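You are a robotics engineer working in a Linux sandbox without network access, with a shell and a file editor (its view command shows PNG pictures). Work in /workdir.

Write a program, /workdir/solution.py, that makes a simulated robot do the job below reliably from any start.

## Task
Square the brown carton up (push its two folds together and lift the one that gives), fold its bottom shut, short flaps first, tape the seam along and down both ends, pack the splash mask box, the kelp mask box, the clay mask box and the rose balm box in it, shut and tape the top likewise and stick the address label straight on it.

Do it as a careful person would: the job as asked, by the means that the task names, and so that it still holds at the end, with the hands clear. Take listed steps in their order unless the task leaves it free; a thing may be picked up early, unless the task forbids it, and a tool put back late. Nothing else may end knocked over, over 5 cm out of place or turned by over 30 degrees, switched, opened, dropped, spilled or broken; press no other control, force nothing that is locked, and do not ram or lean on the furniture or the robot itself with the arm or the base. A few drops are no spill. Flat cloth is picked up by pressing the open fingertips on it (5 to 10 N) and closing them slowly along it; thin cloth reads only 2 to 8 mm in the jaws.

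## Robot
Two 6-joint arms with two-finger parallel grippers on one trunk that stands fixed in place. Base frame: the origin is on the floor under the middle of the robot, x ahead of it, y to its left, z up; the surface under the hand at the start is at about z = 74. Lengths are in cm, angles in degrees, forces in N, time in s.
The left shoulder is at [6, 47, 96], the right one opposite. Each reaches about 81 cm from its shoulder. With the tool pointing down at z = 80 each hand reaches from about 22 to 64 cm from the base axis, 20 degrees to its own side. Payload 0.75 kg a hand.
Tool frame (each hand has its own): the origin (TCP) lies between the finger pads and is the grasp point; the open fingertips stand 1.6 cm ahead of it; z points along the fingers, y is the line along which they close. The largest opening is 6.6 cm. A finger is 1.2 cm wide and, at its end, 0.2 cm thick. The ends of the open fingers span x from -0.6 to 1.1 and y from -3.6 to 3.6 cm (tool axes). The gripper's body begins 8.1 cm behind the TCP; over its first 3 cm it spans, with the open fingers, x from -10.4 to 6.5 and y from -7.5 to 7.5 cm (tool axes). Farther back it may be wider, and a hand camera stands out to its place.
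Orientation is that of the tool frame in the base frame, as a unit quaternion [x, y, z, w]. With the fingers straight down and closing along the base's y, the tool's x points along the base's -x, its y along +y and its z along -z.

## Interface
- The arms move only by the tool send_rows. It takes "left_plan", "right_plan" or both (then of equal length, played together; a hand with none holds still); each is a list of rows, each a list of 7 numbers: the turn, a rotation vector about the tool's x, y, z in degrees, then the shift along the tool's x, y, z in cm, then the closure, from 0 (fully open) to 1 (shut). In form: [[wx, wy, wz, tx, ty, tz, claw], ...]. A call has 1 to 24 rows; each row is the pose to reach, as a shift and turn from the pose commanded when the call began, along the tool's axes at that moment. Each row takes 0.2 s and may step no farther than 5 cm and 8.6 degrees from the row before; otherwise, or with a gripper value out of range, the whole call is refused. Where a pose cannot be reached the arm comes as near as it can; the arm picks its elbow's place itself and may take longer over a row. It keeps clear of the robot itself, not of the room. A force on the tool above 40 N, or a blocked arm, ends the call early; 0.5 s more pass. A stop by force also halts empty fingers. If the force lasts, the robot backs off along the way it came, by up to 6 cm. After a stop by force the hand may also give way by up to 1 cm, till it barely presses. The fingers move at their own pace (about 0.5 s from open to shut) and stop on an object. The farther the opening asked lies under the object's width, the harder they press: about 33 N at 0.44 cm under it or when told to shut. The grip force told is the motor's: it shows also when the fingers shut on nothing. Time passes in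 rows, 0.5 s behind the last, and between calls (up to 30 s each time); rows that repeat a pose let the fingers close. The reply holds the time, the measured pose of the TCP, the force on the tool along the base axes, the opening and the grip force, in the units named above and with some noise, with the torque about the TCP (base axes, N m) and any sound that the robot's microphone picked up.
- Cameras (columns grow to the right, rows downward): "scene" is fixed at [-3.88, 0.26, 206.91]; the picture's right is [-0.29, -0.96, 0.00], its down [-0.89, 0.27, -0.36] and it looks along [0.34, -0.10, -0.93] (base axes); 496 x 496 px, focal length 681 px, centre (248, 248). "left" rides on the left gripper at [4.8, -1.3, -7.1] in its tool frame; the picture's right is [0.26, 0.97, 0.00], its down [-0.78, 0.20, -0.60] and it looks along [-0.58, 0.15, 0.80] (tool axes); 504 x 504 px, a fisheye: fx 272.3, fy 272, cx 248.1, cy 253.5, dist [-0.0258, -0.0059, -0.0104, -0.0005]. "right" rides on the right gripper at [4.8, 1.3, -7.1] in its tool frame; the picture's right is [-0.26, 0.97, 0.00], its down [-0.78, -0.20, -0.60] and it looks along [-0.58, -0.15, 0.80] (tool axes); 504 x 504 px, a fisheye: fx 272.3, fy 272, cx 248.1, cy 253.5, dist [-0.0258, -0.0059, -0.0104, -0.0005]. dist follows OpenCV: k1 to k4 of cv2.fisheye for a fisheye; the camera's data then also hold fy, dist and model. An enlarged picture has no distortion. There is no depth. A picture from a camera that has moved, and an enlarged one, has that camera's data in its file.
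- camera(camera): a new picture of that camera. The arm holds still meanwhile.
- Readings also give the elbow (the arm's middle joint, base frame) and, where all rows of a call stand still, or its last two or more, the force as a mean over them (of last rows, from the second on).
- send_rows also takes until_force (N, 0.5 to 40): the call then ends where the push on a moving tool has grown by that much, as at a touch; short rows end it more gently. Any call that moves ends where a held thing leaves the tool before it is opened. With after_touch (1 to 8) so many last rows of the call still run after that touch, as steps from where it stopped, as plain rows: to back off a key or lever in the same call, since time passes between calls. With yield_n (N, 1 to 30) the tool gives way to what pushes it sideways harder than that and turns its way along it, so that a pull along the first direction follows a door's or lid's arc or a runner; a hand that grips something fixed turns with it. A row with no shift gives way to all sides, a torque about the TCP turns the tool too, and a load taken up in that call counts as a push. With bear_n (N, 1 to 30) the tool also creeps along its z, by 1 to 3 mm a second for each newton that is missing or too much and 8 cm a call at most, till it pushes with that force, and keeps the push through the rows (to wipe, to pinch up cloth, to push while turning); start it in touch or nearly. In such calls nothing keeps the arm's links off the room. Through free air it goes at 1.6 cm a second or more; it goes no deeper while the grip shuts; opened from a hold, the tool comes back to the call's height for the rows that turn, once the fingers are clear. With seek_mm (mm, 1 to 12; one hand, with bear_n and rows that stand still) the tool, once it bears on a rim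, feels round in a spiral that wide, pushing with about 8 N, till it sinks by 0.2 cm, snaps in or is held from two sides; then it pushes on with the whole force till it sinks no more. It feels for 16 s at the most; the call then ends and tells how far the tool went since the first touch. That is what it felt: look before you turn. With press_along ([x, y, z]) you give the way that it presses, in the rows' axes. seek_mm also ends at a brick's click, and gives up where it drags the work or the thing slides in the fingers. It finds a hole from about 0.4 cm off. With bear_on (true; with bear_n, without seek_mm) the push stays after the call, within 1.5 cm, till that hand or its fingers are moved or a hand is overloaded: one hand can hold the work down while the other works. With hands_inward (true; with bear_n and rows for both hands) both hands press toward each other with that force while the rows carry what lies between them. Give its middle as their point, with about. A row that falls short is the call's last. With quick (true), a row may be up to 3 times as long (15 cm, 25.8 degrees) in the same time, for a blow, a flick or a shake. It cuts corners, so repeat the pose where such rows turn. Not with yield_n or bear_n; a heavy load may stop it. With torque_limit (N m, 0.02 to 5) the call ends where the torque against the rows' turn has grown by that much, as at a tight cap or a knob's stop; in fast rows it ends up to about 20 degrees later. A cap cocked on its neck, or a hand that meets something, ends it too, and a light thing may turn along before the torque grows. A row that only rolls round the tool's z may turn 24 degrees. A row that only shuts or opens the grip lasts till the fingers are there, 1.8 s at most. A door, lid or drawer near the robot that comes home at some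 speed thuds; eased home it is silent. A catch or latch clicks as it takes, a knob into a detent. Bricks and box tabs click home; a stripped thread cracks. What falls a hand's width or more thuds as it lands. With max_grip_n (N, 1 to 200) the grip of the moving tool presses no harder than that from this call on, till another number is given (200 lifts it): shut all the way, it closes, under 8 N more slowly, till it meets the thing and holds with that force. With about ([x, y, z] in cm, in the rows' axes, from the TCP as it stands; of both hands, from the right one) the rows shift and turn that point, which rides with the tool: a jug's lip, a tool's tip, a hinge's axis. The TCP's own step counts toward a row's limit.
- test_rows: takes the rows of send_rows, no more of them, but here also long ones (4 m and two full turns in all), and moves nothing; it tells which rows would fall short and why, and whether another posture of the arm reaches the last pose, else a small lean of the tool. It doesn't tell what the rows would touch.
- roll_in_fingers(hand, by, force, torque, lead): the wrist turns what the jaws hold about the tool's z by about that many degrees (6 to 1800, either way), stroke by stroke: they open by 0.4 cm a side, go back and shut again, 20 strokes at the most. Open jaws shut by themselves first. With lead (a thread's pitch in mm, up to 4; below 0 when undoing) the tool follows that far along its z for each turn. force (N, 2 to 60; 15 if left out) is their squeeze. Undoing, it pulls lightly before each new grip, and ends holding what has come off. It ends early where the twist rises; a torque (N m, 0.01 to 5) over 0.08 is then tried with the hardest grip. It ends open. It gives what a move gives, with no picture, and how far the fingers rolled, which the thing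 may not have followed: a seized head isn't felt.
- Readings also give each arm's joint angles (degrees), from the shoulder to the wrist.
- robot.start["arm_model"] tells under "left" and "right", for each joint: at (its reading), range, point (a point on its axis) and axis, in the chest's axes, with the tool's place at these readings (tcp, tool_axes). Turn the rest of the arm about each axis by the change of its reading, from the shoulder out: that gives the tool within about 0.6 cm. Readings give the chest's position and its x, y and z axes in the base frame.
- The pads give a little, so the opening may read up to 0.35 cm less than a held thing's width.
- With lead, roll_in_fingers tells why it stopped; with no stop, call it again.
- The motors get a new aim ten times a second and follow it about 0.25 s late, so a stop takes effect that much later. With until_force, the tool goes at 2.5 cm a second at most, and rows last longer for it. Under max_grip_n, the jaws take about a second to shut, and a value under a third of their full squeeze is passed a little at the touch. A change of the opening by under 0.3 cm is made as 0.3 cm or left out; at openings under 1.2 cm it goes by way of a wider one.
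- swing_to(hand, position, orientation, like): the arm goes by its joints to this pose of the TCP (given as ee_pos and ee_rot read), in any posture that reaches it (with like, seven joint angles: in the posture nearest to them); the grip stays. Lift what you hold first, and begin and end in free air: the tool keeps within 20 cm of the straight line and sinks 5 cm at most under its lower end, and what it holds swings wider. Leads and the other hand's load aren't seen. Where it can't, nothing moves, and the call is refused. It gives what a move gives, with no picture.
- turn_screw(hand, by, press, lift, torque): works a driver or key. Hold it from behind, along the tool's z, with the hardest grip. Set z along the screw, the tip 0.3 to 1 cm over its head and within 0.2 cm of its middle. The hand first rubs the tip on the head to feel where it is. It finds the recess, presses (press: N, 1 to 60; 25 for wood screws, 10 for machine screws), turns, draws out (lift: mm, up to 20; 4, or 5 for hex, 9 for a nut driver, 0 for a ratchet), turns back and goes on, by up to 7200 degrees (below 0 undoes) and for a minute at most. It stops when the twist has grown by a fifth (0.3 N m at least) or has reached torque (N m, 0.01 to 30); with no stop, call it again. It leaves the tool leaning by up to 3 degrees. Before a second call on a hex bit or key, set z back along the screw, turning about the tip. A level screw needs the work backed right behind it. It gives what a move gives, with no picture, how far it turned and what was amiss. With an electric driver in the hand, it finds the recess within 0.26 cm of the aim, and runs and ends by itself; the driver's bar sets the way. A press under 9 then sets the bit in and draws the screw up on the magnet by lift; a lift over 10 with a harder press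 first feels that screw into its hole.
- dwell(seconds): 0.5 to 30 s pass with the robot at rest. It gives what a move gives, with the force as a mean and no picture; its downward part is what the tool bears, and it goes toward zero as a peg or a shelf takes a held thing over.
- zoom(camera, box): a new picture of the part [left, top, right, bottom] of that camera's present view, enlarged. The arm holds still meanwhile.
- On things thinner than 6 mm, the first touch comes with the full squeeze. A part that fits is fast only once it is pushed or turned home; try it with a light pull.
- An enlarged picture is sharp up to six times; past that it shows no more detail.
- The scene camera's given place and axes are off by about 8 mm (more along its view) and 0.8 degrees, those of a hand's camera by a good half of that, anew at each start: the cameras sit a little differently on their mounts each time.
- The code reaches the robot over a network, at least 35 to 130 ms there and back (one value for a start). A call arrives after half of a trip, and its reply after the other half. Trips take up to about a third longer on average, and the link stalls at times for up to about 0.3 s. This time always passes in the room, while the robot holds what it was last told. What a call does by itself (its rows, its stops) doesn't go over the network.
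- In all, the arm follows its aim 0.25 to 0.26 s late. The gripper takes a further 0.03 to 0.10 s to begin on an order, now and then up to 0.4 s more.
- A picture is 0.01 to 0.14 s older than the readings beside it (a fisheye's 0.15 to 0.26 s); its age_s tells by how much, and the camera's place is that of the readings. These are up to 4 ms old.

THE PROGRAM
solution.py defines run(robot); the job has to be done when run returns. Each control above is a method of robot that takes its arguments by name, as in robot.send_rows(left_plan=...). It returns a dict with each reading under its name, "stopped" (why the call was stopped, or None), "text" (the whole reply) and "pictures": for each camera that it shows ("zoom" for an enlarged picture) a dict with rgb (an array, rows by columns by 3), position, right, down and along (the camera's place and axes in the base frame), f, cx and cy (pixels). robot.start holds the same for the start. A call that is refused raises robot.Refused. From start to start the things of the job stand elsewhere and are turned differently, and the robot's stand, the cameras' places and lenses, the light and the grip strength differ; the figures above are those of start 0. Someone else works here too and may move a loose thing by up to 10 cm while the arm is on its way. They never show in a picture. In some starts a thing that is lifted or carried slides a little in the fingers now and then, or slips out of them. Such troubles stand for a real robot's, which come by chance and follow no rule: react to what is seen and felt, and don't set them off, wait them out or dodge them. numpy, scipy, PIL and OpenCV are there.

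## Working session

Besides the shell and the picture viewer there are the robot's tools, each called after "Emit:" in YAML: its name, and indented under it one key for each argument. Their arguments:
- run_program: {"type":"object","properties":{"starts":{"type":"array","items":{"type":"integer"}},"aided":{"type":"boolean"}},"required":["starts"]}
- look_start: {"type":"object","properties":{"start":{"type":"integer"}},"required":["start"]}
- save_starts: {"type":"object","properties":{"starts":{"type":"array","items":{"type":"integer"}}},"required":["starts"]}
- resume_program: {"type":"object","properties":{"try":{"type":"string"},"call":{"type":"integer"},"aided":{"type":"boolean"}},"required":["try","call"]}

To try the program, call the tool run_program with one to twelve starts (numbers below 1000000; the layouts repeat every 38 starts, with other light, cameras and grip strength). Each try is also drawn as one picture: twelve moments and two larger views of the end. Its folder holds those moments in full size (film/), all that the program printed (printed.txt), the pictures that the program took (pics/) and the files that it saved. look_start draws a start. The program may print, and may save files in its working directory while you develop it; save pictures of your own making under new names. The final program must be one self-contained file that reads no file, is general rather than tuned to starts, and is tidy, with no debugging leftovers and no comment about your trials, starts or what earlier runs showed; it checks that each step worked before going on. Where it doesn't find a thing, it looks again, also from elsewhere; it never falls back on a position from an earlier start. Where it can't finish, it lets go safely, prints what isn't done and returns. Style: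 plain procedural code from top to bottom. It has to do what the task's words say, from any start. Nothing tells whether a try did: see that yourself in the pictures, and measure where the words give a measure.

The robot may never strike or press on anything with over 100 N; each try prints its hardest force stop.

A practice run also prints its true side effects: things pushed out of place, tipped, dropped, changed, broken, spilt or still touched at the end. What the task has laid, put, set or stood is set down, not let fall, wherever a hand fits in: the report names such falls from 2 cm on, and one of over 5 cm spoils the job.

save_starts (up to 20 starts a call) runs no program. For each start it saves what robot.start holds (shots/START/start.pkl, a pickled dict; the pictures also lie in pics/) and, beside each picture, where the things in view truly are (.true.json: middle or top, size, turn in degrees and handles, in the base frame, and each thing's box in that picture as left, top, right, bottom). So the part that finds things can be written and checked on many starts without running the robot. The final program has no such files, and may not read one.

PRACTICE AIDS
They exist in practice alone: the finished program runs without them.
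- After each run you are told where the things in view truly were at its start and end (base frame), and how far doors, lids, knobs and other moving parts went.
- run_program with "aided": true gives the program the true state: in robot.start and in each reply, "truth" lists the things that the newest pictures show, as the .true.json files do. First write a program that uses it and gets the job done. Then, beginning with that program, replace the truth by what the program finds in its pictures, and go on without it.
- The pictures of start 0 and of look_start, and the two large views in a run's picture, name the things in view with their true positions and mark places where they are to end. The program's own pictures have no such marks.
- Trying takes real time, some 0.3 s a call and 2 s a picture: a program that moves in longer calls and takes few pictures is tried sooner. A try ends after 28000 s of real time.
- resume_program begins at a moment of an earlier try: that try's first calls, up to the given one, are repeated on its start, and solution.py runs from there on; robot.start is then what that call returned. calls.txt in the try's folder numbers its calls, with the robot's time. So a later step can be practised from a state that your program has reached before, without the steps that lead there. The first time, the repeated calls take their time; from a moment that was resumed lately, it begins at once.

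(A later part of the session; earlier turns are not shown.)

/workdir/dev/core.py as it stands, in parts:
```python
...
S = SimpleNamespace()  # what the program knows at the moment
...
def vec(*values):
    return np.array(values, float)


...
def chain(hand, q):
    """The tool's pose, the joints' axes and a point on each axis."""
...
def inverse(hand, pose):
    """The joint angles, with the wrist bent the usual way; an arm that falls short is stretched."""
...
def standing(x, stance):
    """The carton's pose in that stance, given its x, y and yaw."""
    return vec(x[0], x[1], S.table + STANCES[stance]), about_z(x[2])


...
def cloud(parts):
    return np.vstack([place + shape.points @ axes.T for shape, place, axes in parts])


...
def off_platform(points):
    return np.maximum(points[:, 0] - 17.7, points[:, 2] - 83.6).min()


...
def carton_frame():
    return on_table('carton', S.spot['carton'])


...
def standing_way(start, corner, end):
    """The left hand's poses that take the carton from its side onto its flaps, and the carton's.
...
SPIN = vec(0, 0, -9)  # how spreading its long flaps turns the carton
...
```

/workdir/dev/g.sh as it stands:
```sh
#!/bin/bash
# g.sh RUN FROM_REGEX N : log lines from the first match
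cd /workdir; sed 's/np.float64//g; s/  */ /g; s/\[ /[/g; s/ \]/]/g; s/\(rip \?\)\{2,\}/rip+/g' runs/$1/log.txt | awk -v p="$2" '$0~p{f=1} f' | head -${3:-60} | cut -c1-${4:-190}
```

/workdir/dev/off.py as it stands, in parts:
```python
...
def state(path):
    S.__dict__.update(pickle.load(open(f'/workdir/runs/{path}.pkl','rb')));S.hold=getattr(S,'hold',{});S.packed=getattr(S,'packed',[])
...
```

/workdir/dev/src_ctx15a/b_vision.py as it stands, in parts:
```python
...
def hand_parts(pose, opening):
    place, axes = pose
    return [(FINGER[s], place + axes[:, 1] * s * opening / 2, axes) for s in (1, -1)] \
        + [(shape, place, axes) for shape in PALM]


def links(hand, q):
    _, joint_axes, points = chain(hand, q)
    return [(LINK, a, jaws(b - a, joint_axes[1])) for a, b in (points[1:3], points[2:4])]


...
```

```bash
cd /workdir; cat src/l_plan.py; grep -n "max_grip_n\|swing_to" src/*.py
```

```text
# ---------------------------------------------------------------- planning the room

def needs(ways, cartons):
    """The room that is left, by the arms' limits and the things that must stay, when the hands go
    these ways, each with its opening, and the carton takes up these parts; and the space that it takes."""
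    room = min([6] + [leeway(hand, way) for hand, _, way in ways])
    space = cartons + [part for _, opening, way in ways for pose in way for part in hand_parts(pose, opening)]
    if room > 0 and space:
        room = min(room, gap_between(space, others('carton', *(set(BOXES) - set(S.stuck)))), off_platform(cloud(space)) + 0.5)
    return room, space


def stood(x, stance, upper=OPEN):
    return placed(carton_shape(stance, 90, upper), *standing(x, stance))


def turning_needs(x):
    steps = overturning_way(x)
    steps = [apart(steps[0], 3), *steps[::2], apart(steps[-1], 3)]
    rolling = [part for roll in (30, 60, 120, 150) for part in placed(
        carton_parts(90, SHUT, OPEN), vec(*x[:2], S.table + 24), about_z(x[2]) @ about_y(-roll))]
    return needs([(hand, 6.6, [poses[hand] for poses in steps]) for hand in HANDS], stood(x, 'upright') + rolling)


def squaring_needs(x):
    frame = standing(x, 'on its side')
    left = [fold_pose(frame, 'left', corner, 0, *off) for corner, *off in ((0, 2, 9), (0, 2), (86,), (86, 2, 1.5), (86, 12, 18))]
    right = [fold_pose(frame, 'right', *step) for step in ((2, HOOK, 2, 9), (0, HOOK, 2), (45, FORK), (90, FORK), (134, FORK))]
    ways = [('left', 0, left), ('right', FORK, right)]
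    cartons = placed(lying(2), *frame)
    if hardest_squeeze(frame) < 15.5:
        return -1, []
    if needs(ways, cartons)[0] > 0:
        way, frames = standing_way(frame, 90, standing(S.taping - SPIN, 'on its flaps'))
        ways.append(('left', 4.6, way))
        cartons += [part for pose in frames[::2] for part in placed(carton_parts(90, OPEN, OPEN), *pose)]
    return needs(ways, cartons)


def dragging_needs(start, end):
    """The flat carton is first slid and then turned."""
    legs = [(a, b) for a, b in zip((start, vec(*end[:2], start[2])), (vec(*end[:2], start[2]), end)) if norm(b - a) > 1]
    return needs([(hand, 6.6, way) for leg in legs for hand, way in dragging_ways(*leg).items()],
                 [part for leg in legs for x in on_the_way(*leg)[1:] for part in model_of('carton')(x)])


def squaring_spot():
    """The nearest spot to drag the flat carton to, from which the hands can square it and stand it up."""
    here = S.spot['carton']
    spots = [vec(x, y, here[2] + turned) for x in np.arange(S.near + 8, 56, 2.0) for y in np.arange(-20, 8, 2.0)
             for turned in (0, 12, -12, 24, -24, 36, -36)]
    spots.sort(key=lambda x: norm(x[:2] - here[:2]) + abs(x[2] - here[2]))
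    for least, x in product((1.1, 0.6), spots):
        if squaring_needs(x)[0] > least and dragging_needs(here, x)[0] > least - 0.6:
            return x
    raise Failed('there is no place to square the carton up')


def plan():
    """Chooses where the carton is taped, turned over and packed; the space for all that is kept free."""
    S.home = S.spot['gun']
    if not gun_grip(S.home):
        raise Failed('the tape gun is out of reach')
    S.taping = vec(max(40, S.near + 10.5), -10.5, -34)
    spots = [vec(x, y, yaw) for x in np.arange(max(38, S.near + 7), 45, 1.5) for y in range(-12, -1, 2)
             for yaw in (0, 5, -5)]
    S.turning = max(spots, key=lambda x: min(2.5, turning_needs(x)[0]) - 0.02 * norm(x - vec(41, -6, 0)))
    spots = [vec(max(37, S.near + 8.5), y, -27) for y in range(-2, -11, -1)]
    S.packing = max(spots, key=lambda x: min(2, needs([], stood(x, 'upright') + stood(x - SPIN, 'upright'))[0]))
    S.open_carton = stood(S.packing, 'upright', (-42, 0, -42, 0))
    S.open_carton += [part for off in corners((-1, 1), (-1.2, 1.2), [0]) for part in placed(S.open_carton[4:8], vec(*off), np.eye(3))]
    stops = [S.taping - SPIN, S.taping + SPIN, S.turning, S.packing - SPIN, S.packing, S.taping]
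    S.later = turning_needs(S.turning)[1] + hand_parts(gun_grip(S.home), 6.6) \
        + [part for leg in zip(stops, stops[1:]) for x in on_the_way(*leg) for part in stood(x, 'upright')[:4]] \
        + [part for along, lean in ((WALL_WAY + 4, -5), (-WALL_WAY, 48), (-WALL_WAY - 5, 24))
           for part in placed(GUN, *gun_frame(standing(S.taping, 'upright'), vec(along, 0, -1), lean))]
    choices = []
    for S.row in (1, -1):
        S.packings = {name: packings(standing(S.packing, 'upright'), S.open_carton, name, 2) for name in BOXES}
        hands = [len({option[0] for option in options}) for options in S.packings.values()]
        choices.append((min(hands), sum(hands) + sum(packable(name, S.spot[name]) for name in BOXES), S.row, S.packings))
    S.row, S.packings = max(choices, key=lambda choice: choice[:3])[2:]
    log('plan F', S.turning, '%.1f' % turning_needs(S.turning)[0], 'P', S.packing, 'row', S.row, [''.join(sorted({o[0][0] for o in v})) for v in S.packings.values()]) #dev


def make_room(needed, later):
    """Moves the boxes out of the space that is needed now. Where it can be done they go to spots
    that aren't needed later either and from which they can be packed. Returns those left in the way."""
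    handed = []
    for _ in range(16):
        loose = [name for name in BOXES if name not in S.packed]
        in_way = [name for name in loose if gap_between(S.parts[name], needed) < 0.5]
        astray = in_way + [name for name in loose if name not in in_way
                           and (gap_between(S.parts[name], later) < 0.5 or not packable(name, S.spot[name]))]
        if any(shift_box(name, needed + later, packable) for name in astray) \
                or any(drag_box(name) for name in astray if not grips_at(name, S.spot[name])):
            continue
        handed.append(next((name for name in astray + loose * bool(in_way) if name not in handed and hand_over(name)), None))
        if handed[-1]:
            shift_box(handed[-1], needed + later, lambda name, x: x[1] < -20 and packable(name, x))
        elif not any(shift_box(name, keep_out) for keep_out in (needed + later, needed) for name in in_way):
            break
    return [name for name in in_way if gap_between(S.parts[name], needed) < 0.25]


# ---------------------------------------------------------------- the job

def square_carton():
    """Drags the flat carton to where both hands reach it, clears the space round it and squares it up."""
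    for _ in range(14):
        here = S.spot['carton']
        if abs(S.corner - 90) < 10:
            return
        room, space = squaring_needs(here)
        log('squaring room %.1f' % room) #dev
        if room > 0.25 or S.corner > 8:
            S.stuck = make_room(space, S.later)
            if not S.stuck:
                lift_fold()
        else:
            x = squaring_spot()
            log('squaring spot', here, x) #dev
            S.stuck = make_room(dragging_needs(here, x)[1], squaring_needs(x)[1] + S.later)
            if not S.stuck:
                drag_carton(vec(*x[:2], here[2]) if norm(x[:2] - here[:2]) > 3 else x)
    raise Failed('the carton does not stay square')


def shut_bottom():
    if S.stance == 'on its side':
        stand_carton(S.taping - SPIN)
    if make_room(S.later, []):
        raise Failed('there is no room to work')
    fold_flaps(S.taping)


def free_hands():
    """Lifts both hands clear and puts down what they still hold."""
    dwell(1)
    for hand, name in list(S.carrying.items()):
        if width(hand) < 1:
            S.spot[name] = attach(pose_of(hand), invert(S.hold[hand]))[0] * vec(1, 1, 0)
            let_go(hand, 0.75)
    for hand in HANDS:
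        if hand not in S.carrying and width(hand) < 1:
            grip(hand, 0.75)
        move({hand: shifted(pose_of(hand), 8 * Z)}, step=2, pushes={hand: 0 * Z})
        settle(hand)
    for hand, name in list(S.carrying.items()):
        park(OTHER[hand])
        if name == 'gun':
            return_gun()
        else:
            set_down(name, hand, S.spot[name])
    park(*HANDS)


def recover():
    """After a mishap: frees the hands, looks at the carton, seeks what has fallen and takes a box
    that has fallen onto something down."""
    free_hands()
    if not hasattr(S, 'packings'):
        return
    see_carton(flaps=() if S.stance in ('on its side', *S.taped) else range(4))
    for name in RESTS:
        if name not in S.parts:
            seek(name)
    for name in [name for name in BOXES if name not in S.packed]:
        S.packings[name] = packings(standing(S.packing, 'upright'), S.open_carton, name, 2)
        for _ in range(3):
            if perched(name) and not shift_box(name, S.later + S.parts['carton'], packable):
                shift_box(name, S.parts['carton'])
        if perched(name):
            raise Failed(f'the {name} has fallen where the fingers cannot take it')


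STEPS = [('find the things', survey), ('plan the room', plan), ('square the carton up', square_carton),
         ('fold its bottom shut', shut_bottom), ('tape the bottom', tape_seam), ('turn the carton over', turn_over),
         ('pack the boxes', pack_boxes), ('fold the top shut', lambda: fold_flaps(S.packing)),
         ('tape the top', tape_seam), ('stick the label on', stick_label)]


def attempt(step):
    """Does a step; after a mishap it recovers and tries again."""
    failures = 0
    for tries in range(12):
        try:
            if tries:
                recover()
            step()
            return True
        except (Failed, S.robot.Refused) as trouble:
            print(f'Trouble: {trouble}.')
            log('TROUBLE', trouble, S.reply['t']); status('left'); status('right') #dev
            failures += not isinstance(trouble, Slipped)
            if failures == 4:
                break
    try:
        free_hands()
    except (Failed, S.robot.Refused) as trouble:
        print(f'Trouble in freeing the hands: {trouble}.')
    return False


def run(robot):
    begin(robot)
    return finish(0) #dev
def finish(first, last=99): #dev
    for k, (text, step) in enumerate(STEPS):
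        if not first <= k <= last: continue #dev
        log('==', k, text, S.reply['t'], 'cpu %d' % time.process_time()) #dev
        if not attempt(step):
            print('Not done: ' + ', '.join(text for text, _ in STEPS[k:]) + '.')
            return
        save(f's{k}') #dev
    park(*HANDS)
    print('The carton is packed, taped and labelled.')
```

```bash
cd /workdir; cat src/d_things.py
```

```text
# ---------------------------------------------------------------- the things of the job

def placed(parts, place, axes):
    return [(shape, place + axes @ own, axes @ own_axes) for shape, own, own_axes in parts]


def rigid(*shapes):
    return [(shape, np.zeros(3), np.eye(3)) for shape in shapes]


def cuboid(length, breadth, height):
    return block((-length / 2, length / 2), (-breadth / 2, breadth / 2), (-height / 2, height / 2))


CARD, LENGTH, BREADTH, FLAP = 0.37, 22.0, 14.9, 7.55
HINGE = (5.55, 5.2)  # from the carton's middle to the creases of its long and its short flaps
WALLS = [cuboid(size + CARD, CARD, 2 * hinge) for size, hinge in zip((LENGTH, BREADTH), HINGE)]
FLAPS = [block((0.3 - size / 2, size / 2 - 0.3), (-CARD / 2, CARD / 2), (0, FLAP)) for size in (LENGTH, BREADTH)]
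OPEN, SHUT = (0,) * 4, (90,) * 4


def carton_parts(corner, upper, lower):
    """Walls, upper flaps and lower flaps round the carton's middle, with x along it and z through it;
    each four begin at -y and go round by +x."""
    half, side = LENGTH / 2 * X, BREADTH / 2 * heading(corner)
    rim = [-half - side, half - side, half + side, side - half]
    walls, flaps = [], {1: [], -1: []}
    for k in range(4):
        axes = about_z(yaw_of(rim[(k + 1) % 4] - rim[k]))
        middle = (rim[k] + rim[(k + 1) % 4] - CARD * axes[:, 1]) / 2
        walls.append((WALLS[k % 2], middle, axes))
        for end, angle in ((1, upper[k]), (-1, lower[k])):
            along = end * Z * cos(angle) + axes[:, 1] * sin(angle)
            flaps[end].append((FLAPS[k % 2], middle + end * HINGE[k % 2] * Z, tool(along, axes[:, 0])))
    return walls + flaps[1] + flaps[-1]


def lying(corner):
    """The carton on its side, with the middle of the wall that it lies on for its origin."""
    return placed(carton_parts(corner, OPEN, OPEN), BREADTH / 2 * vec(cos(corner), 0, sin(corner)) + CARD * Z,
                  np.column_stack([X, Z, -Y]))


def box_shape(size):
    return rigid(cuboid(*size)), size[2] / 2, np.arange(0, 180, 6.0 if size[0] > 10 else 9.0)


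BOXES = {'splash mask box': (15, 4.7, 4.7), 'kelp mask box': (10.5, 5.5, 3.6),
         'clay mask box': (5.6, 5.6, 4.6), 'rose balm box': (7.8, 4.8, 3.2)}
LABEL = cuboid(7.6, 11.4, 0.03)
LABEL_ON_FEEDER = vec(0, -2.6, 7.5)
ROLLER, ROLLER_RADIUS = vec(11.0, -5.87, 0), 1.25
GUN = rigid(drum(0, 0, 5.45, (-2.4, 2.4), 18), drum(0, 0, 3.9, (-2.45, 2.45), 14),
            drum(*ROLLER[:2], ROLLER_RADIUS, (-2.4, 2.4), 12),
            solid(corners((-18.65, -6), (-3.8, -1.6), (-1.2, 1.2)) + corners((-18.65, -6), (-3.3, -2.1), (-1.75, 1.75))))
# each thing's parts, how high its origin lies over the table, and the turns to try in looking for it
SHAPES = {'carton': (lying(2), 0, np.arange(-150, -29, 3.0)),
          'feeder': (rigid(block((-6, 6), (-5.6, 5.6), (0, 7.45))) + [(LABEL, LABEL_ON_FEEDER, np.eye(3))],
                     0, np.arange(-150, -29, 6.0)),
          'gun': (GUN, 2.9, np.arange(-60, 61, 4.0)),
          **{name: box_shape(size) for name, size in BOXES.items()}}
# how the things that are carried may lie after a fall
RESTS = {**{name: [box_shape(size) for size in sorted(set(permutations(sizes))) if size[0] >= size[1] and size[2] < 6]
            for name, sizes in BOXES.items()}, 'gun': [(GUN, 2.9, np.arange(-180, 180, 6.0))]}
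STANCES = {'on its side': 0, 'on its flaps': HINGE[0] + FLAP, 'upright': HINGE[0] + CARD / 2}


def carton_shape(stance, corner, upper):
    if stance == 'on its side':
        return lying(corner)
    return carton_parts(corner, upper, OPEN if stance == 'on its flaps' else SHUT)


def size_of(name):
    """A box's length, breadth and height as it lies."""
    return np.ptp(S.shape[name][0][0][0].corners, axis=0)


def standing(x, stance):
    """The carton's pose in that stance, given its x, y and yaw."""
    return vec(x[0], x[1], S.table + STANCES[stance]), about_z(x[2])


def on_table(name, x):
    """A thing's pose, given its x, y and yaw and, if it doesn't lie level on the table, its lift, pitch and roll."""
    lift, pitch, roll = [*x[3:], 0, 0, 0][:3]
    return vec(x[0], x[1], S.table + S.shape[name][1] + lift), about_z(x[2]) @ about_y(pitch) @ about_x(roll)


def perched(name):
    return len(S.spot[name]) > 3


def model_of(name):
    return lambda x: placed(S.shape[name][0], *on_table(name, x))


def note(name, x):
    level = (np.abs(x[3:]) < vec(0.6, 7, 7)[:len(x) - 3]).all()
    S.spot[name] = vec(*x[:3] if level else x)
    S.parts[name] = model_of(name)(S.spot[name])


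def note_carton(x, stance, corner, upper):
    S.stance, S.corner, S.upper = stance, corner, list(upper)
    S.shape['carton'] = carton_shape(stance, corner, upper), STANCES[stance], x[2] + np.arange(-45, 46, 3.0)
    note('carton', x[:3])


def others(*names):
    return [part for name, parts in S.parts.items() if name not in names for part in parts]


# ---------------------------------------------------------------- keeping clear

def cloud(parts):
    return np.vstack([place + shape.points @ axes.T for shape, place, axes in parts])


def gaps(points, parts):
    """How far each point is from the nearest of the parts, at the least."""
    gap = np.full(points.shape[:-1], np.inf)
    for shape, place, axes in parts:
        gap = np.minimum(gap, ((points - place) @ (axes @ shape.planes[:, :3].T) + shape.planes[:, 3]).max(-1))
    return gap


def gap_between(a, b):
    """How far two lists of parts are apart; more than 6 cm counts as 6."""
    one, other = (np.array([[*(place + axes @ shape.middle), shape.radius] for shape, place, axes in parts])
                  .reshape(-1, 4) for parts in (a, b))
    near = np.linalg.norm(one[:, None, :3] - other[:, :3], axis=2) < one[:, 3:] + other[:, 3] + 6
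    a, b = list(compress(a, near.any(1))), list(compress(b, near.any(0)))
    return min(6, gaps(cloud(a), b).min(), gaps(cloud(b), a).min()) if a else 6


def off_platform(points):
    return np.maximum(points[:, 0] - 17.7, points[:, 2] - 83.6).min()


def clearance(parts, around):
    """How far the parts keep from those around them, the table and the robot's platform."""
    points = cloud(parts)
    return min(gap_between(parts, around), points[:, 2].min() - S.table, off_platform(points))


def limb(hand, pose):
    """The hand at this pose, with its forearm and with what it holds."""
    return hand_parts(pose, width(hand)) + placed(S.load[hand], *pose) + links(hand, inverse(hand, pose))[1:]


def raised(q, by):
    return q + by * vec(0, -1, 0.3, 0, 0, 0)


def travel(hand, pose):
    """Takes a hand to a pose by the joints, as high as it must to keep clear of everything."""
    other = OTHER[hand]
    around = others() + limb(other, S.aim[other]) + links(other, joints(other))
    start, goal = inverse(hand, S.aim[hand]), inverse(hand, pose)
    room = [clearance(limb(hand, forward(hand, q)), around) for q in (start, goal)]
    needed = min(2.8, *room) - 0.3
    ways = [[]] + [way for by in (10, 22, 35) for way in (
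        [raised(start, by)], [raised(goal, by)], [raised(start, by), raised(goal, by)])]
    ways.append([raised(start, 30), AWAY, raised(goal, 30)])
    above = [inverse(hand, shifted(end, 8 * Z)) for end in (S.aim[hand], pose)]
    ways += [above[:1] + way + above[1:] for way in ways]
    for least, way in product((needed, min(needed, 0.8), min(needed, 0.2)) if room[1] > -0.5 else (), ways):
        if all(clearance(limb(hand, p), around) > least for p in joint_path(hand, way + [goal])):
            swing({hand: way + [goal]})
            return
    raise Failed(f'the {hand} hand has no free way')


def park(*hands):
    for hand in hands:
        travel(hand, forward(hand, AWAY))


# ---------------------------------------------------------------- finding things

ZONES = [vec(48, y, TABLE) for y in (20, -20, -58)]
FOUND = 0.42  # the support that a thing has where it truly is, at the least


def watching(hand, target, back, height, side=0):
    """A pose from which the hand's camera sees the target, from about its shoulder's side."""
    toward = heading(yaw_of(shoulder(hand) - target) + side)
    return looking(hand, target + back * toward + height * Z, target, toward)


def look_round(middle, radius, sides):
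    """Pictures of a part of the table from the scene camera and from the nearer hand."""
    park(*HANDS)
    views, hand = [overview(middle, radius + 6)], 'left' if middle[1] > 0 else 'right'
    for side in sides:
        poses = [watching(hand, middle, back, 42, side) for back in range(12, 40, 3)]
        travel(hand, next((pose for pose in poses if leeway(hand, [pose]) > 1), poses[-1]))
        dwell(0.5)
        views.append(picture(hand))
    park(hand)
    return middle, radius, views


def find(name, zones, shapes, least=FOUND, count=6):
    """Searches zones of the table, each a middle, a radius and pictures, for a thing in one of the shapes."""
    model, around, results = model_of(name), others(name), [(least, None, S.shape[name])]
    views = [view for zone in zones for view in zone[2]]
    for shape, (middle, radius, pictures) in product(shapes, zones):
        S.shape[name] = shape
        for guess in search(model, middle, radius, shape[2], pictures[:3 if count > 6 else 2], count):
            x, support = fit(model, guess, (0.5, 0.5, 4, 0.7, 7, 7)[:len(guess)], views, around, (1, 0.2))
            points = cloud(model(x))
            inner = points if len(x) == 3 else (points + points.mean(0)) / 2
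            if np.mean(gaps(inner, around) < 0.3) < 0.1 and points[:, 2].min() > S.table - 0.8:
                results.append((support, x, shape))
    support, x, S.shape[name] = max(results, key=lambda result: result[0])
    log('find', name, x, '%.2f' % support, 'next', ['%.2f' % r[0] for r in sorted(results[1:], key=lambda r: -r[0]) if x is None or norm(r[1][:2] - x[:2]) > 3][:1], 'cpu %d' % time.process_time()) #dev
    if x is not None:
        note(name, x)
    return x is not None


def fallen(name, tilts, levels):
    """A thing's shapes after a fall: with these pitches and rolls, and its lowest point at these levels."""
    tilts = [(pitch, roll + flip) for pitch, roll in tilts for flip in ((0, 180) if name == 'gun' else (0,))]
    return [(parts, height, [(yaw, level - height - (cloud(parts) @ (about_y(pitch) @ about_x(roll))[2]).min(), pitch, roll)
                             for yaw, level, (pitch, roll) in product(yaws, levels, tilts)])
            for parts, height, yaws in RESTS[name]]


def seek(name):
    """Looks for a thing near where it was, also on top of others or leaning on them; then all over the
    table from other sides."""
    shapes = fallen(name, [(0, 0)], [0.1]) if name in RESTS else [S.shape[name]]
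    if name in S.spot:
        middle = vec(*S.spot[name][:2], S.table)
        zone = look_round(middle, 16, (0, -60, 60))
        if find(name, [zone], shapes, 0.56 if name in RESTS else FOUND, 16 if name == 'gun' else 6):
            return
        tops = {round((cloud([part])[:, 2].max() - S.table) / 1.8) * 1.8
                for part in others(name) if gaps(middle + Z * np.arange(25)[:, None], [part]).min() < 8}
        tilts = [tilt for tilt in product(range(-36, 37, 18), repeat=2) if np.abs(tilt).sum() < 40]
        if name in RESTS and find(name, [(middle, 12, zone[2])], fallen(name, tilts, {0, *tops}), FOUND, 40):
            return
    if not find(name, [look_round(middle, 24, (0, 80, -80)) for middle in ZONES], shapes, FOUND, 16 if name == 'gun' else 6):
        raise Failed(f'the {name} is not to be seen')


def measure(name, views):
    """Measures a thing anew. False if it isn't in its place."""
    x, support = fit(model_of(name), S.spot[name], (0.7, 0.7, 4, 0.4, 4, 4)[:len(S.spot[name])], views, others(name))
    if support > FOUND:
        note(name, x)
    return support > FOUND


def confirm(name, views):
    """Measures a thing anew. False if it had gone from its place and had to be sought."""
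    if measure(name, views):
        return True
    seek(name)
    if name in BOXES and perched(name):
        raise Failed(f'the {name} does not lie flat on the table')
    return False


def glance(target, radius, *hands):
    dwell(0.5)
    return [overview(target, radius)] + [picture(hand) for hand in hands]


def other_things():
    """Hulls round the landmarks that belong to none of the job's things."""
    points = S.landmarks[(np.abs(S.landmarks - vec(60, 0, S.table + 16)) < vec(40, 90, 15.5)).all(1)]
    points = points[gaps(points, others()) > 2]
    group = connected_components(np.linalg.norm(points - points[:, None], axis=2) < 7, False)[1]
    rim = np.array(corners((-1.5, 1.5), (-1.5, 1.5), (1.5,)))
    tops = [(points[group == k][:, None] + rim).reshape(-1, 3) for k in np.flatnonzero(np.bincount(group) > 3)]
    hulls = [np.vstack([top, top * vec(1, 1, 0) + S.table * Z]) for top in tops]
    return rigid(*(solid(hull[ConvexHull(hull).vertices]) for hull in hulls))


def survey():
    """Finds the job's things, the table's height and near edge, and what else stands about."""
    views = calibrate()
    zones = [look_round(middle, 24, (-50, 50)) for middle in ZONES]
    for name in SHAPES:
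        if not find(name, zones[1:] if name == 'gun' else zones[:2], [SHAPES[name]]):
            seek(name)
    fresh = [view for zone in zones for view in zone[2]]
    S.table += np.median([fit(model_of(name), (*S.spot[name][:3], 0), (0.1, 0.1, 0.5, 0.3), views + fresh,
                              others(name))[0][3] for name in SHAPES])
    for name in SHAPES:
        confirm(name, fresh)
    note_carton(S.spot['carton'], 'on its side', 2, OPEN)
    rim = block((0, 0.01), (-65, 10), (-0.01, 0))
    S.near = max((fit(lambda x: [(rim, vec(x[0], 0, S.table), about_z(x[1]))], (x, 0), (0.6, 1),
                      views + fresh, others(), (1, 0.2)) for x in np.arange(20, 37, 1.5)),
                 key=lambda result: result[1])[0][0]
    points = cloud(others())
    S.span = points[:, 1].min(), points[:, 1].max() + 4
    S.parts['others'] = other_things()
```

```bash
cd /workdir; dev/g.sh 115_start17 "== 3" 40 260; cat src/f_carton.py
```

```text
== 3 fold its bottom shut 514.7 cpu 85
 ! 526.8 {'left hand out of reach, approached as far as the arm can': "row 2 (row 2: the arm would meet the robot's body; short by 1.0 cm and 2.0 degrees)"}
TROUBLE a hand met something on its way 526.8
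 t526.8 l tip[27.43 -5.06 89.31] lag[0. 0. 0.] r[0. 0. 0.] push[0. 0. 0.] F[-1.1 4. 4.6] w4.59 q[82. 35. 112. -130. 59. 65.] 
 t526.8 r tip[32.62 -57.62 106.99] lag[0. 0. 0.] r[0. 0. 0.] push[0. 0. 0.] F[-1.6 1.4 -1.3] w6.59 q[-23. -20. 106. 1. 85. -2.] 
TROUBLE the carton does not look as it should 567.7
 t567.7 l tip[27.41 12.18 100.28] lag[-0.04 0.13 -0.27] r[-0.8 -0.3 -0.4] push[0. 0. 0.] F[0.2 0.2 0.] w6.59 q[58. 1. 98. 0. 68. -15.] 
 t567.7 r tip[24.43 -25.94 99.63] lag[-0.08 0.17 0.38] r[-1.4 -0.8 0.5] push[0. 0. 0.] F[0.7 1.1 0.7] w6.59 q[50. -22. 122. -2. 68. -14.] 
TROUBLE the carton does not look as it should 611.0
 t611.0 l tip[27.31 11.92 99.99] lag[0.06 0.38 0.03] r[-0.2 0.1 -0.3] push[0. 0. 0.] F[-0.6 0.7 -0.7] w6.59 q[59. 2. 97. 0. 69. -15.] 
 t611.0 r tip[24.22 -25.39 99.91] lag[0.12 -0.38 0.1] r[0.3 0.1 0.6] push[0. 0. 0.] F[0.6 0.8 1.] w6.59 q[50. -22. 122. 0. 68. -15.] 
TROUBLE the carton does not look as it should 654.5
 t654.5 l tip[27.47 11.88 100.37] lag[-0.09 0.42 -0.35] r[-0.1 -0.1 -0.1] push[0. 0. 0.] F[-1.1 0. 0.1] w6.59 q[59. 2. 96. -0. 70. -15.] 
 t654.5 r tip[24.02 -25.89 99.98] lag[0.32 0.12 0.03] r[0.3 0.2 0.7] push[0. 0. 0.] F[1.1 0.9 0.2] w6.59 q[49. -23. 122. 1. 68. -16.] 


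# ---------------------------------------------------------------- watching the carton

def carton_frame():
    return on_table('carton', S.spot['carton'])


def watch():
    """Pictures of the carton from the scene camera and from both hands."""
    middle = cloud(S.parts['carton']).mean(0)
    for hand in HANDS:
        travel(hand, watching(hand, middle, 30, 26))
        grip(hand, 0)
    return glance(middle, 24, *HANDS)


def carton_model(x):
    """The carton's parts, given its x, y, yaw and corner and the angles of its upper flaps."""
    return placed(carton_shape(S.stance, x[3], x[4:]), *on_table('carton', x[:3]))


def fit_carton(x, flaps, views):
    """Fits the carton's body, then each of these upper flaps from all angles, then the whole."""
    x, around = np.array(x), others('carton')
    firm = [i for i in range(12) if i - 4 not in flaps]
    x[:4] = fit(lambda y: [carton_model(np.r_[y, x[4:]])[i] for i in firm], x[:4], (1.2, 1.2, 4, 3), views, around)[0]
    body = [carton_model(x)[i] for i in firm]
    for k in flaps:
        tries = [fit(lambda y: carton_model(np.r_[x[:4], [y[0]] * 4])[4 + k:5 + k], [angle], [5], views, body, (1, 0.3))
                 for angle in [x[4 + k], *range(-60, 110, 12)]]
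        x[4 + k] = max(tries, key=lambda t: t[1] - abs(t[0][0] - x[4 + k]) / 600)[0][0]
    return fit(carton_model, x, (0.3, 0.3, 1, 1) + (1.5 if flaps else 0.01,) * 4, views, around, (1, 0.3))


def see_carton(flaps=(), changes=(0, -12, 12)):
    """Measures the carton's place and corner and the angles of these upper flaps. If it isn't as
    expected it is sought nearby, with its corner changed by so much."""
    for _ in range(2):
        views, expected = watch(), np.r_[S.spot['carton'], S.corner, S.upper]
        results = [fit_carton(expected, flaps, views)]
        for corner in S.corner + vec(*changes):
            if max(support for _, support in results) < 0.47:
                guesses = search(lambda y: carton_model(np.r_[y, corner, S.upper]), expected, 12,
                                 S.shape['carton'][2], views, 2)
                results += [fit_carton(np.r_[guess, corner, S.upper], flaps, views) for guess in guesses]
        x, support = max(results, key=lambda result: result[1])
        S.last_fit = x, support #dev
        if support > 0.34:
            note_carton(x, S.stance, x[3], x[4:])
            return views
    raise Failed('the carton does not look as it should')


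def find_stance(*options):
    """Finds out in which of these stances, each near a spot, the carton has come to rest."""
    views, results = watch(), []
    for spot, stance in options:
        note_carton(spot, stance, 90, OPEN)
        results += [(*fit_carton(np.r_[guess, 90, OPEN], (), views), stance)
                    for guess in search(model_of('carton'), spot, 16, S.shape['carton'][2], views, 3)]
    x, _, stance = max(results, key=lambda result: result[1])
    log('stance', [(r[2], '%.2f' % r[1]) for r in results], x) #dev
    note_carton(x, stance, x[3], OPEN)


# ---------------------------------------------------------------- squaring the carton

def dragging_ways(start, end):
    """The open fingertips on the flat carton: one hand to slide it, or both to turn it as well."""
    spots = {'right': 7.5} if abs(end[2] - start[2]) < 1 else {'left': -6, 'right': 21}
    frames = [standing(start + (end - start) * share, 'on its side') for share in np.linspace(0, 1, 4)]
    return {hand: [leaning(hand, place + axes @ vec(along, 0, 0.9), tool(-Z, -axes[:, 1]), 2, 10)
                   for place, axes in frames] for hand, along in spots.items()}


def drag_carton(x):
    """Slides the flat carton over the table under the fingertips."""
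    seen = S.spot['carton']
    ways = dragging_ways(seen, x)
    park(*(set(HANDS) - set(ways)))
    for hand, way in ways.items():
        grip(hand, 0)
        travel(hand, shifted(way[0], 9 * Z))
    if not confirm('carton', glance(carton_frame()[0], 28, *ways)) or norm(S.spot['carton'] - seen) > 2:
        return
    go({hand: shifted(way[0], 1.2 * Z) for hand, way in ways.items()})
    move({hand: way[0] for hand, way in ways.items()}, step=0.5, hold=2, pushes={hand: -7 * Z for hand in ways})
    for k in (1, 2, 3):
        move({hand: way[k] for hand, way in ways.items()}, step=1.2, angle=3, hold=2 * (k == 3),
             pushes={hand: -7 * Z + 3 * unit(way[3][0] - way[0][0]) for hand, way in ways.items()})
    for hand in ways: status(hand, 'dragged') #dev
    note('carton', x)
    ease(*ways)
    move({hand: shifted(S.aim[hand], 9 * Z) for hand in ways})
    see_carton(changes=(0,))


HOOK, FORK = 1.75, 3.5  # the right hand's openings: the lower fingertip is level with the fold's crease, or well under it


def fold_pose(frame, hand, corner, opening, out=0.0, up=0.0):
    """The hand at its fold of the carton, which stands open by that corner. The left fingertips bar the
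    way on the table; the right fold lies between the right ones, the upper one on the carton."""
    if hand == 'left':
        pitch = np.interp(corner, (35, 60), (72, 44))
        tip = vec(-LENGTH / 2 - 0.65 - out, 0, 0.85 * cos(pitch) + up)
        axes = tool(cos(pitch) * X - sin(pitch) * Z, -X)
    else:
        pitch = np.interp(corner, (8, 45), (75, 64))
        axes = jaws(-cos(pitch) * X - sin(pitch) * Z, Z)
        under, slope = opening * cos(pitch) - CARD, max(corner, pitch)
        tip = vec(LENGTH / 2 + BREADTH * cos(corner) + (CARD - under * cos(slope)) / sin(slope) + out, 0,
                  CARD + BREADTH * sin(corner) - under + up) + opening / 2 * axes[:, 1]
    return leaning(hand, frame[0] + frame[1] @ tip, frame[1] @ axes, 1.5, 12)


def hardest_squeeze(frame):
    """The push on the folds that winds no joint up by more than 6.2 degrees."""
    postures = {hand: inverse(hand, fold_pose(frame, hand, 0, HOOK)) for hand in HANDS}
    return 6.2 / max(np.abs(levers(hand, q) @ frame[1][:, 0] / STIFFNESS).max() for hand, q in postures.items())


def take_folds(frame, opening, first):
    """Sets the left fingertips on the table and the right ones over the fold, presses the carton down to
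    the first corner and closes in. Returns each hand's pose by the corner, corrected by what was felt."""
    u = frame[1][:, 0]
    for height in (1.2, 0.3):
        go({hand: fold_pose(frame, hand, max(2, S.corner), opening, 0.8, height) for hand in HANDS}, step=0.8)
    pushes = {'left': -4 * Z, 'right': -3 * Z * (first == 0)}
    move({hand: fold_pose(frame, hand, first, opening, 0.8, -0.2) for hand in HANDS}, step=0.3, hold=2, pushes=pushes)
    up = {hand: -0.2 - lag(hand)[2] for hand in HANDS}
    move({hand: fold_pose(frame, hand, first, opening, -0.5, up[hand]) for hand in HANDS}, step=0.3, hold=2,
         pushes={hand: pushes[hand] + 3 * SIDE[hand] * u for hand in HANDS})
    out = {hand: -0.5 + SIDE[hand] * lag(hand) @ u for hand in HANDS}
    log('level', vec(*up.values()), 'out', vec(*out.values()), first, width('right')); tell() #dev
    return lambda hand, corner: fold_pose(frame, hand, corner, opening, out[hand], up[hand])


LIFT = (0, 2, 5, 8, 12, 18, 28, 44, 60, 75, 86), (17, 17, 17, 17, 16, 14, 12, 8, 6, 5, 4)  # corners and pushes


def lift(frame, pose_at, corners):
    """Pushes the folds together and lifts the right one through these corners. If the carton tilts up
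    instead, or a hand slides over it, the hands come back and False is returned."""
    u, most, spans = frame[1][:, 0], hardest_squeeze(frame), []
    for corner in corners:
        goals = {hand: pose_at(hand, corner) for hand in HANDS}
        force = min(most, np.interp(corner, *LIFT)) * (min(1, (corner - corners[0] + 6) / 35) if corners[0] else 1)
        push = force * unit(goals['left'][0] - goals['right'][0])
        moved = move(goals, step=0.5 if corner < 18 else 1, angle=4, hold=3 * (corner == 0),
                     pushes={'left': -(push @ u) * u - 5 * Z, 'right': push - 2 * Z * (corner == 0)})
        spans.append((lag('left') - lag('right')) @ u)
        if not moved or max(norm(lag(hand)) for hand in HANDS) > 2.8:
            log('lift slides', corner, vec(*spans), S.nudge); status('left'); status('right'); tell() #dev
            S.nudge = min(1, S.nudge + 0.45 * (norm(lag('right')) > 2.8))
            return False
        if spans[-1] - spans[0] > 2.2:
            log('lift tilts', corner, vec(*spans), S.nudge); status('left'); status('right'); tell() #dev
            S.nudge = max(-0.5, S.nudge - 0.35)
            move({'right': [pose_at('right', back) for back in corners[len(spans) - 2::-1]]}, step=1)
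            return False
    log('lifted', vec(*spans)); status('right'); tell() #dev
    return True


def bend_over(frame, pose_at):
    """The right hand bears on the top corner and takes the walls far past square, so that they
    spring back to square."""
    u = frame[1][:, 0]
    move({'right': shifted(pose_at('right', 90), -0.2 * Z)}, step=0.3, hold=2, pushes={'right': -3 * u - 7 * Z})
    status('right', 'bears'); tell() #dev
    move({'left': [shifted(S.aim['left'], by) for by in (2 * Z - 2 * u, 18 * Z - 12 * u)]}, pushes={'left': 0 * Z})
    status('right', 'alone'); tell() #dev
    up = (-0.3 - lag('right')[2]) * Z
    for corner, along, down in ((100, 3, 7), (115, 1.5, 6), (134, 0, 5)):
        move({'right': [shifted(pose_at('right', a), up) for a in (corner - 7, corner)]}, step=0.8,
             pushes={'right': -along * u - down * Z})
        status('right', corner); tell() #dev
    dwell(20)
    move({'right': [shifted(pose_at('right', a), up) for a in range(128, 94, -8)]}, step=0.8, pushes={'right': -2 * Z})


def lift_fold():
    """A flat carton is opened part of the way, with a fingertip in its crease. One that stands open is
    taken in the fork of the fingers, since the crease would nip a fingertip, and squared up."""
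    seen, flat = S.spot['carton'], S.corner < 14
    opening, first = (HOOK, 0) if flat else (FORK, S.corner - 3.5)
    for hand, wide in (('left', 0), ('right', opening + flat * S.nudge)):
        grip(hand, 1 - wide / 6.6)
        travel(hand, fold_pose(carton_frame(), hand, S.corner, opening, 2, 9))
    if not confirm('carton', glance(carton_frame()[0], 28, *HANDS)) or norm(S.spot['carton'] - seen) > 2:
        return
    frame = carton_frame()
    pose_at = take_folds(frame, opening, first)
    lifted = lift(frame, pose_at, [first] + [corner for corner in LIFT[0] if first < corner <= (60 if flat else 90)])
    if lifted and not flat:
        bend_over(frame, pose_at)
        shift('right', 3 * Z, step=0.5, pushes={'right': 0 * Z})
        shift('right', 8 * Z)
    else:
        if lifted:
            move({'right': [pose_at('right', corner) for corner in (48, 36)]}, step=1, pushes={hand: 0 * Z for hand in HANDS})
        move({hand: shifted(pose_of(hand), 1.5 * Z - 2 * SIDE[hand] * frame[1][:, 0]) for hand in HANDS}, step=0.8,
             pushes={hand: 0 * Z for hand in HANDS})
        move({hand: shifted(S.aim[hand], 8 * Z) for hand in HANDS})
    expected = S.corner if not lifted else 25 if flat else 90
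    note_carton(S.spot['carton'], 'on its side', expected, OPEN)
    see_carton(changes=[corner - expected for corner in sorted(range(2, 105, 11), key=lambda c: abs(c - expected))])


# ---------------------------------------------------------------- standing it on its flaps

def standing_way(start, corner, end):
    """The left hand's poses that take the carton from its side onto its flaps, and the carton's.
    The fingers lie on the flap at the slant that leaves the most room."""
    first = attach(start, (BREADTH / 2 * vec(cos(corner), 0, sin(corner)) + CARD * Z, np.column_stack([X, Z, -Y])))
    parts = carton_parts(corner, OPEN, OPEN)
    points, frames, ways = cloud(parts), [first], []
    for place, axes in [first] + between(first, end, 8):
        frames.append((vec(*place[:2], S.table + 3 - (points @ axes[2]).min()), axes))
    for slant in (42, 35, 50, 25, 60):
        hold = attach((parts[6][1], parts[6][2] * vec(-1, -1, 1)), by_tip(vec(-1.8, 0, 3.8), jaws(about_y(-slant) @ -Z, Y)))
        way = [attach(frame, hold) for frame in frames + [end]]
        place, axes = way[0]
        before = place - 2.5 * axes[:, 2] - 3.5 * start[1][:, 1], turn(15 * np.cross(Z, axes[:, 2])) @ axes
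        ways.append([shifted(before, 9 * Z), before, *way, shifted(way[-1], 3 * Z - 7 * way[-1][1][:, 2])])
    return max(ways, key=lambda way: min(2.5, needs([('left', 4.6, way)], [])[0])), frames


def stand_carton(x):
    """Turns the carton from its side onto its top flaps by the upper one of its bottom flaps."""
    for _ in range(5):
        way, start = standing_way(carton_frame(), S.corner, standing(x, 'on its flaps'))[0], S.spot['carton']
        park('right')
        grip('left', 0.3)
        travel('left', way[0])
        go({'left': way[1]})
        go({'left': way[2]}, step=2)
        grip('left', 1)
        status('left', 'pinched') #dev
        if not 0.08 < width('left') < 0.9:
            grip('left', 0.3)
            move({'left': way[1::-1]})
            see_carton()
            continue
        held = move({'left': way[3:-2]}, step=2, angle=5)
        if held:
            settle('left')
            held = width('left') > 0.08 and move({'left': shifted(way[-2], -0.2 * Z)}, step=0.8) and width('left') > 0.08
        status('left', 'down'); tell() #dev
        grip('left', 0.3)
        shift('left', (3 if held else 12) * Z - 7 * S.aim['left'][1][:, 2])
        note_carton(x, 'on its flaps', S.corner, OPEN)
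        if not held:
            print('Trouble: the carton slipped out of the fingers.')
            find_stance((start, 'on its side'), (x, 'on its flaps'))
        if S.stance == 'on its flaps':
            see_carton(flaps=range(4))
            return
    raise Failed('the carton could not be stood on its flaps')
```

View /workdir/runs/115_start17/film.png

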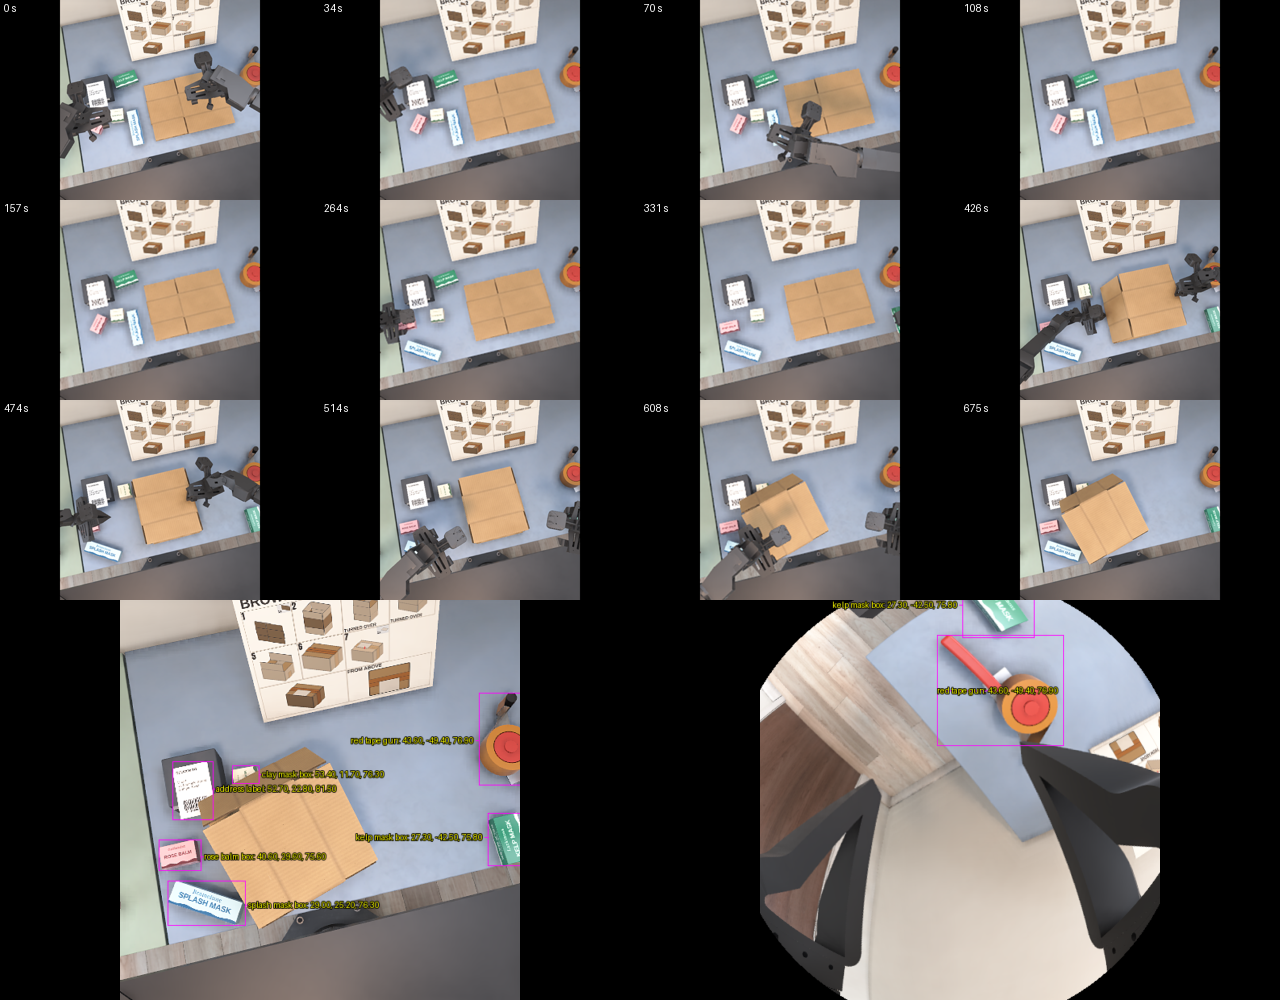

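```bash
cd /workdir; grep -n "def hand_parts" -A32 src/b_vision.py src/c_fit.py | cut -d- -f3- | head -70; cat dev/off.py | head -40; cat > /tmp/t.py <<'E'
exec(open('/workdir/dev/off.py').read())
state('115_start17/s2')
q=vec(82,35,112,-130,59,65)
(p,a),ax,pts=chain('left',q);print('tcp',p,'z',a[:,2],'elbow',pts[2],'wrist',pts[3])
way,fr=standing_way(carton_frame(),S.corner,standing(S.taping-SPIN,'on its flaps'))
for w in way[:4]:
    q=inverse('left',w);(p,a),ax,pts=chain('left',q);print(q.round(),'tcp',p,'z',a[:,2],'wrist',pts[3],'plat %.1f'%off_platform(cloud(hand_parts(w,4.6))),'%.1f'%off_platform(cloud(links('left',q))))
E
python3 /tmp/t.py
```

```text
src/b_vision.py:55:def hand_parts(pose, opening):
    place, axes = pose
    return [(FINGER[s], place + axes[:, 1] * s * opening / 2, axes) for s in (1, -1)] \
        + [(shape, place, axes) for shape in PALM]


def links(hand, q):
    _, joint_axes, points = chain(hand, q)
    return [(LINK, a, jaws(b - a, joint_axes[1])) for a, b in (points[1:3], points[2:4])]


def arm_parts(camera, reply):
    """The arms as that camera sees them."""
    parts = []
    for hand in HANDS:
        q = read_joints(hand, reply) + S.zero[hand]
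        parts += hand_parts(forward(hand, q), reply[hand + '_width'])[:-1 if hand == camera else None]
        parts += links(hand, q)
    return parts


# ---------------------------------------------------------------- cameras

def place_camera(view, zero, mount):
    """The camera's true place and axes, given the errors of the joints and of its mount."""
    if view.camera == 'scene':
        return view.told[0] + mount[:3], turn(mount[3:]) @ view.told[1]
    place, axes = read_pose(view.camera, view.reply)
    true_place, true_axes = true_pose(view.camera, view.reply, zero)
    return (true_place + true_axes @ (axes.T @ (view.told[0] - place) + mount[:3]),
            true_axes @ turn(mount[3:]) @ axes.T @ view.told[1])


# offline helpers
import sys,glob,pickle,time
exec(''.join(open(f).read() for f in sorted(glob.glob('/workdir/src/*.py'))))
np.set_printoptions(precision=2,suppress=True,linewidth=170)
def case(run):
    st=pickle.load(open(f'/workdir/runs/{run}/state.pkl','rb'));S.__dict__.update(st);S.table=TABLE;S.parts={};S.spot={}
    views,t=pickle.load(open(f'/workdir/runs/{run}/views.pkl','rb'))
    return [prepare(v) for v in views],t
def mont(ims,cols,path='/workdir/view/a.png',size=None):
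    if size: ims=[cv2.resize(i,(size,int(size*i.shape[0]/i.shape[1])),interpolation=cv2.INTER_AREA) for i in ims]
    h=max(i.shape[0] for i in ims);w=max(i.shape[1] for i in ims);rows=-(-len(ims)//cols)
    out=np.zeros((rows*h,cols*w,3),np.uint8)
    for k,i in enumerate(ims):
        if i.ndim==2: i=np.dstack([i]*3)
        out[k//cols*h:k//cols*h+i.shape[0],k%cols*w:k%cols*w+i.shape[1]]=i
    cv2.imwrite(path,out[...,::-1])
def draw(view,parts,around=(),k=2,crop=True,col=(255,0,255)):
    im=cv2.resize(view.rgb,None,fx=k,fy=k,interpolation=cv2.INTER_CUBIC);P=outline(parts)
    ok=facing(view,P,list(parts)+list(around))&in_sight(view,P[:,0],project(view,P[:,0]))
    a=project(view,P[:,0]-.5*P[:,1])*k-.5;b=project(view,P[:,0]+.5*P[:,1])*k-.5
    for p,q in zip(a[ok],b[ok]): cv2.line(im,tuple((p*8).astype(int)),tuple((q*8).astype(int)),col,1,cv2.LINE_AA,3)
    if crop and ok.any():
        lo=a[ok].min(0);hi=a[ok].max(0);c=(lo+hi)/2;h=(hi-lo).max()/2*1.15+8
        M=np.array([[1,0,h-c[0]],[0,1,h-c[1]]]);im=cv2.warpAffine(im,M.round(),(int(2*h),)*2)
    return im
RUNS=['068_start%d'%s for s in (9,12,17,19,36,20,29,24)];R70=['070_start%d'%s for s in (24,48,41,72)]
import json
def truth0(s):
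    t={}
    for f in glob.glob(f'/workdir/shots/{s%38}/pics/000_*.true.json'): t.update({k['name']:k for k in json.load(open(f))['things']})
    return t
def state(path):
    S.__dict__.update(pickle.load(open(f'/workdir/runs/{path}.pkl','rb')));S.hold=getattr(S,'hold',{});S.packed=getattr(S,'packed',[])
def layout(s):
    L,S.near=pickle.load(open('/workdir/dev/layouts.pkl','rb'))[s];S.table=TABLE;S.shape=dict(SHAPES);S.spot={};S.parts={};S.packed=[];S.hold={};S.stuck=[];S.load={h:[] for h in HANDS}
    S.reply={'left_width':6.6,'right_width':6.6}
    for n,x in L.items(): note(n,x)
    note_carton(L['carton'],'on its side',2,OPEN)
    points = cloud(others());S.span = points[:, 1].min(), points[:, 1].max() + 4
tcp [26.42 -3.93 89.36] z [ 0.75 -0.64 -0.13] elbow [  9.07  25.13 117.16] wrist [11.35  8.95 92.  ]
[  86.   18.  113. -110.   46.   42.] tcp [23.43 -3.25 98.13] z [ 0.73 -0.64 -0.26] wrist [  8.87   9.45 103.31] plat 9.3 7.6
[  86.   31.  114. -121.   53.   59.] tcp [23.43 -3.25 89.13] z [ 0.73 -0.64 -0.26] wrist [ 8.87  9.45 94.31] plat 0.3 5.7
[  79.   41.  108. -138.   66.   70.] tcp [28.81 -4.84 89.13] z [ 0.75 -0.66 -0.  ] wrist [13.74  8.31 89.13] plat 0.5 0.6
[  79.   36.  109. -137.   63.   67.] tcp [28.81 -4.84 92.13] z [ 0.75 -0.66 -0.  ] wrist [13.74  8.31 92.13] plat 1.0 3.5
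```

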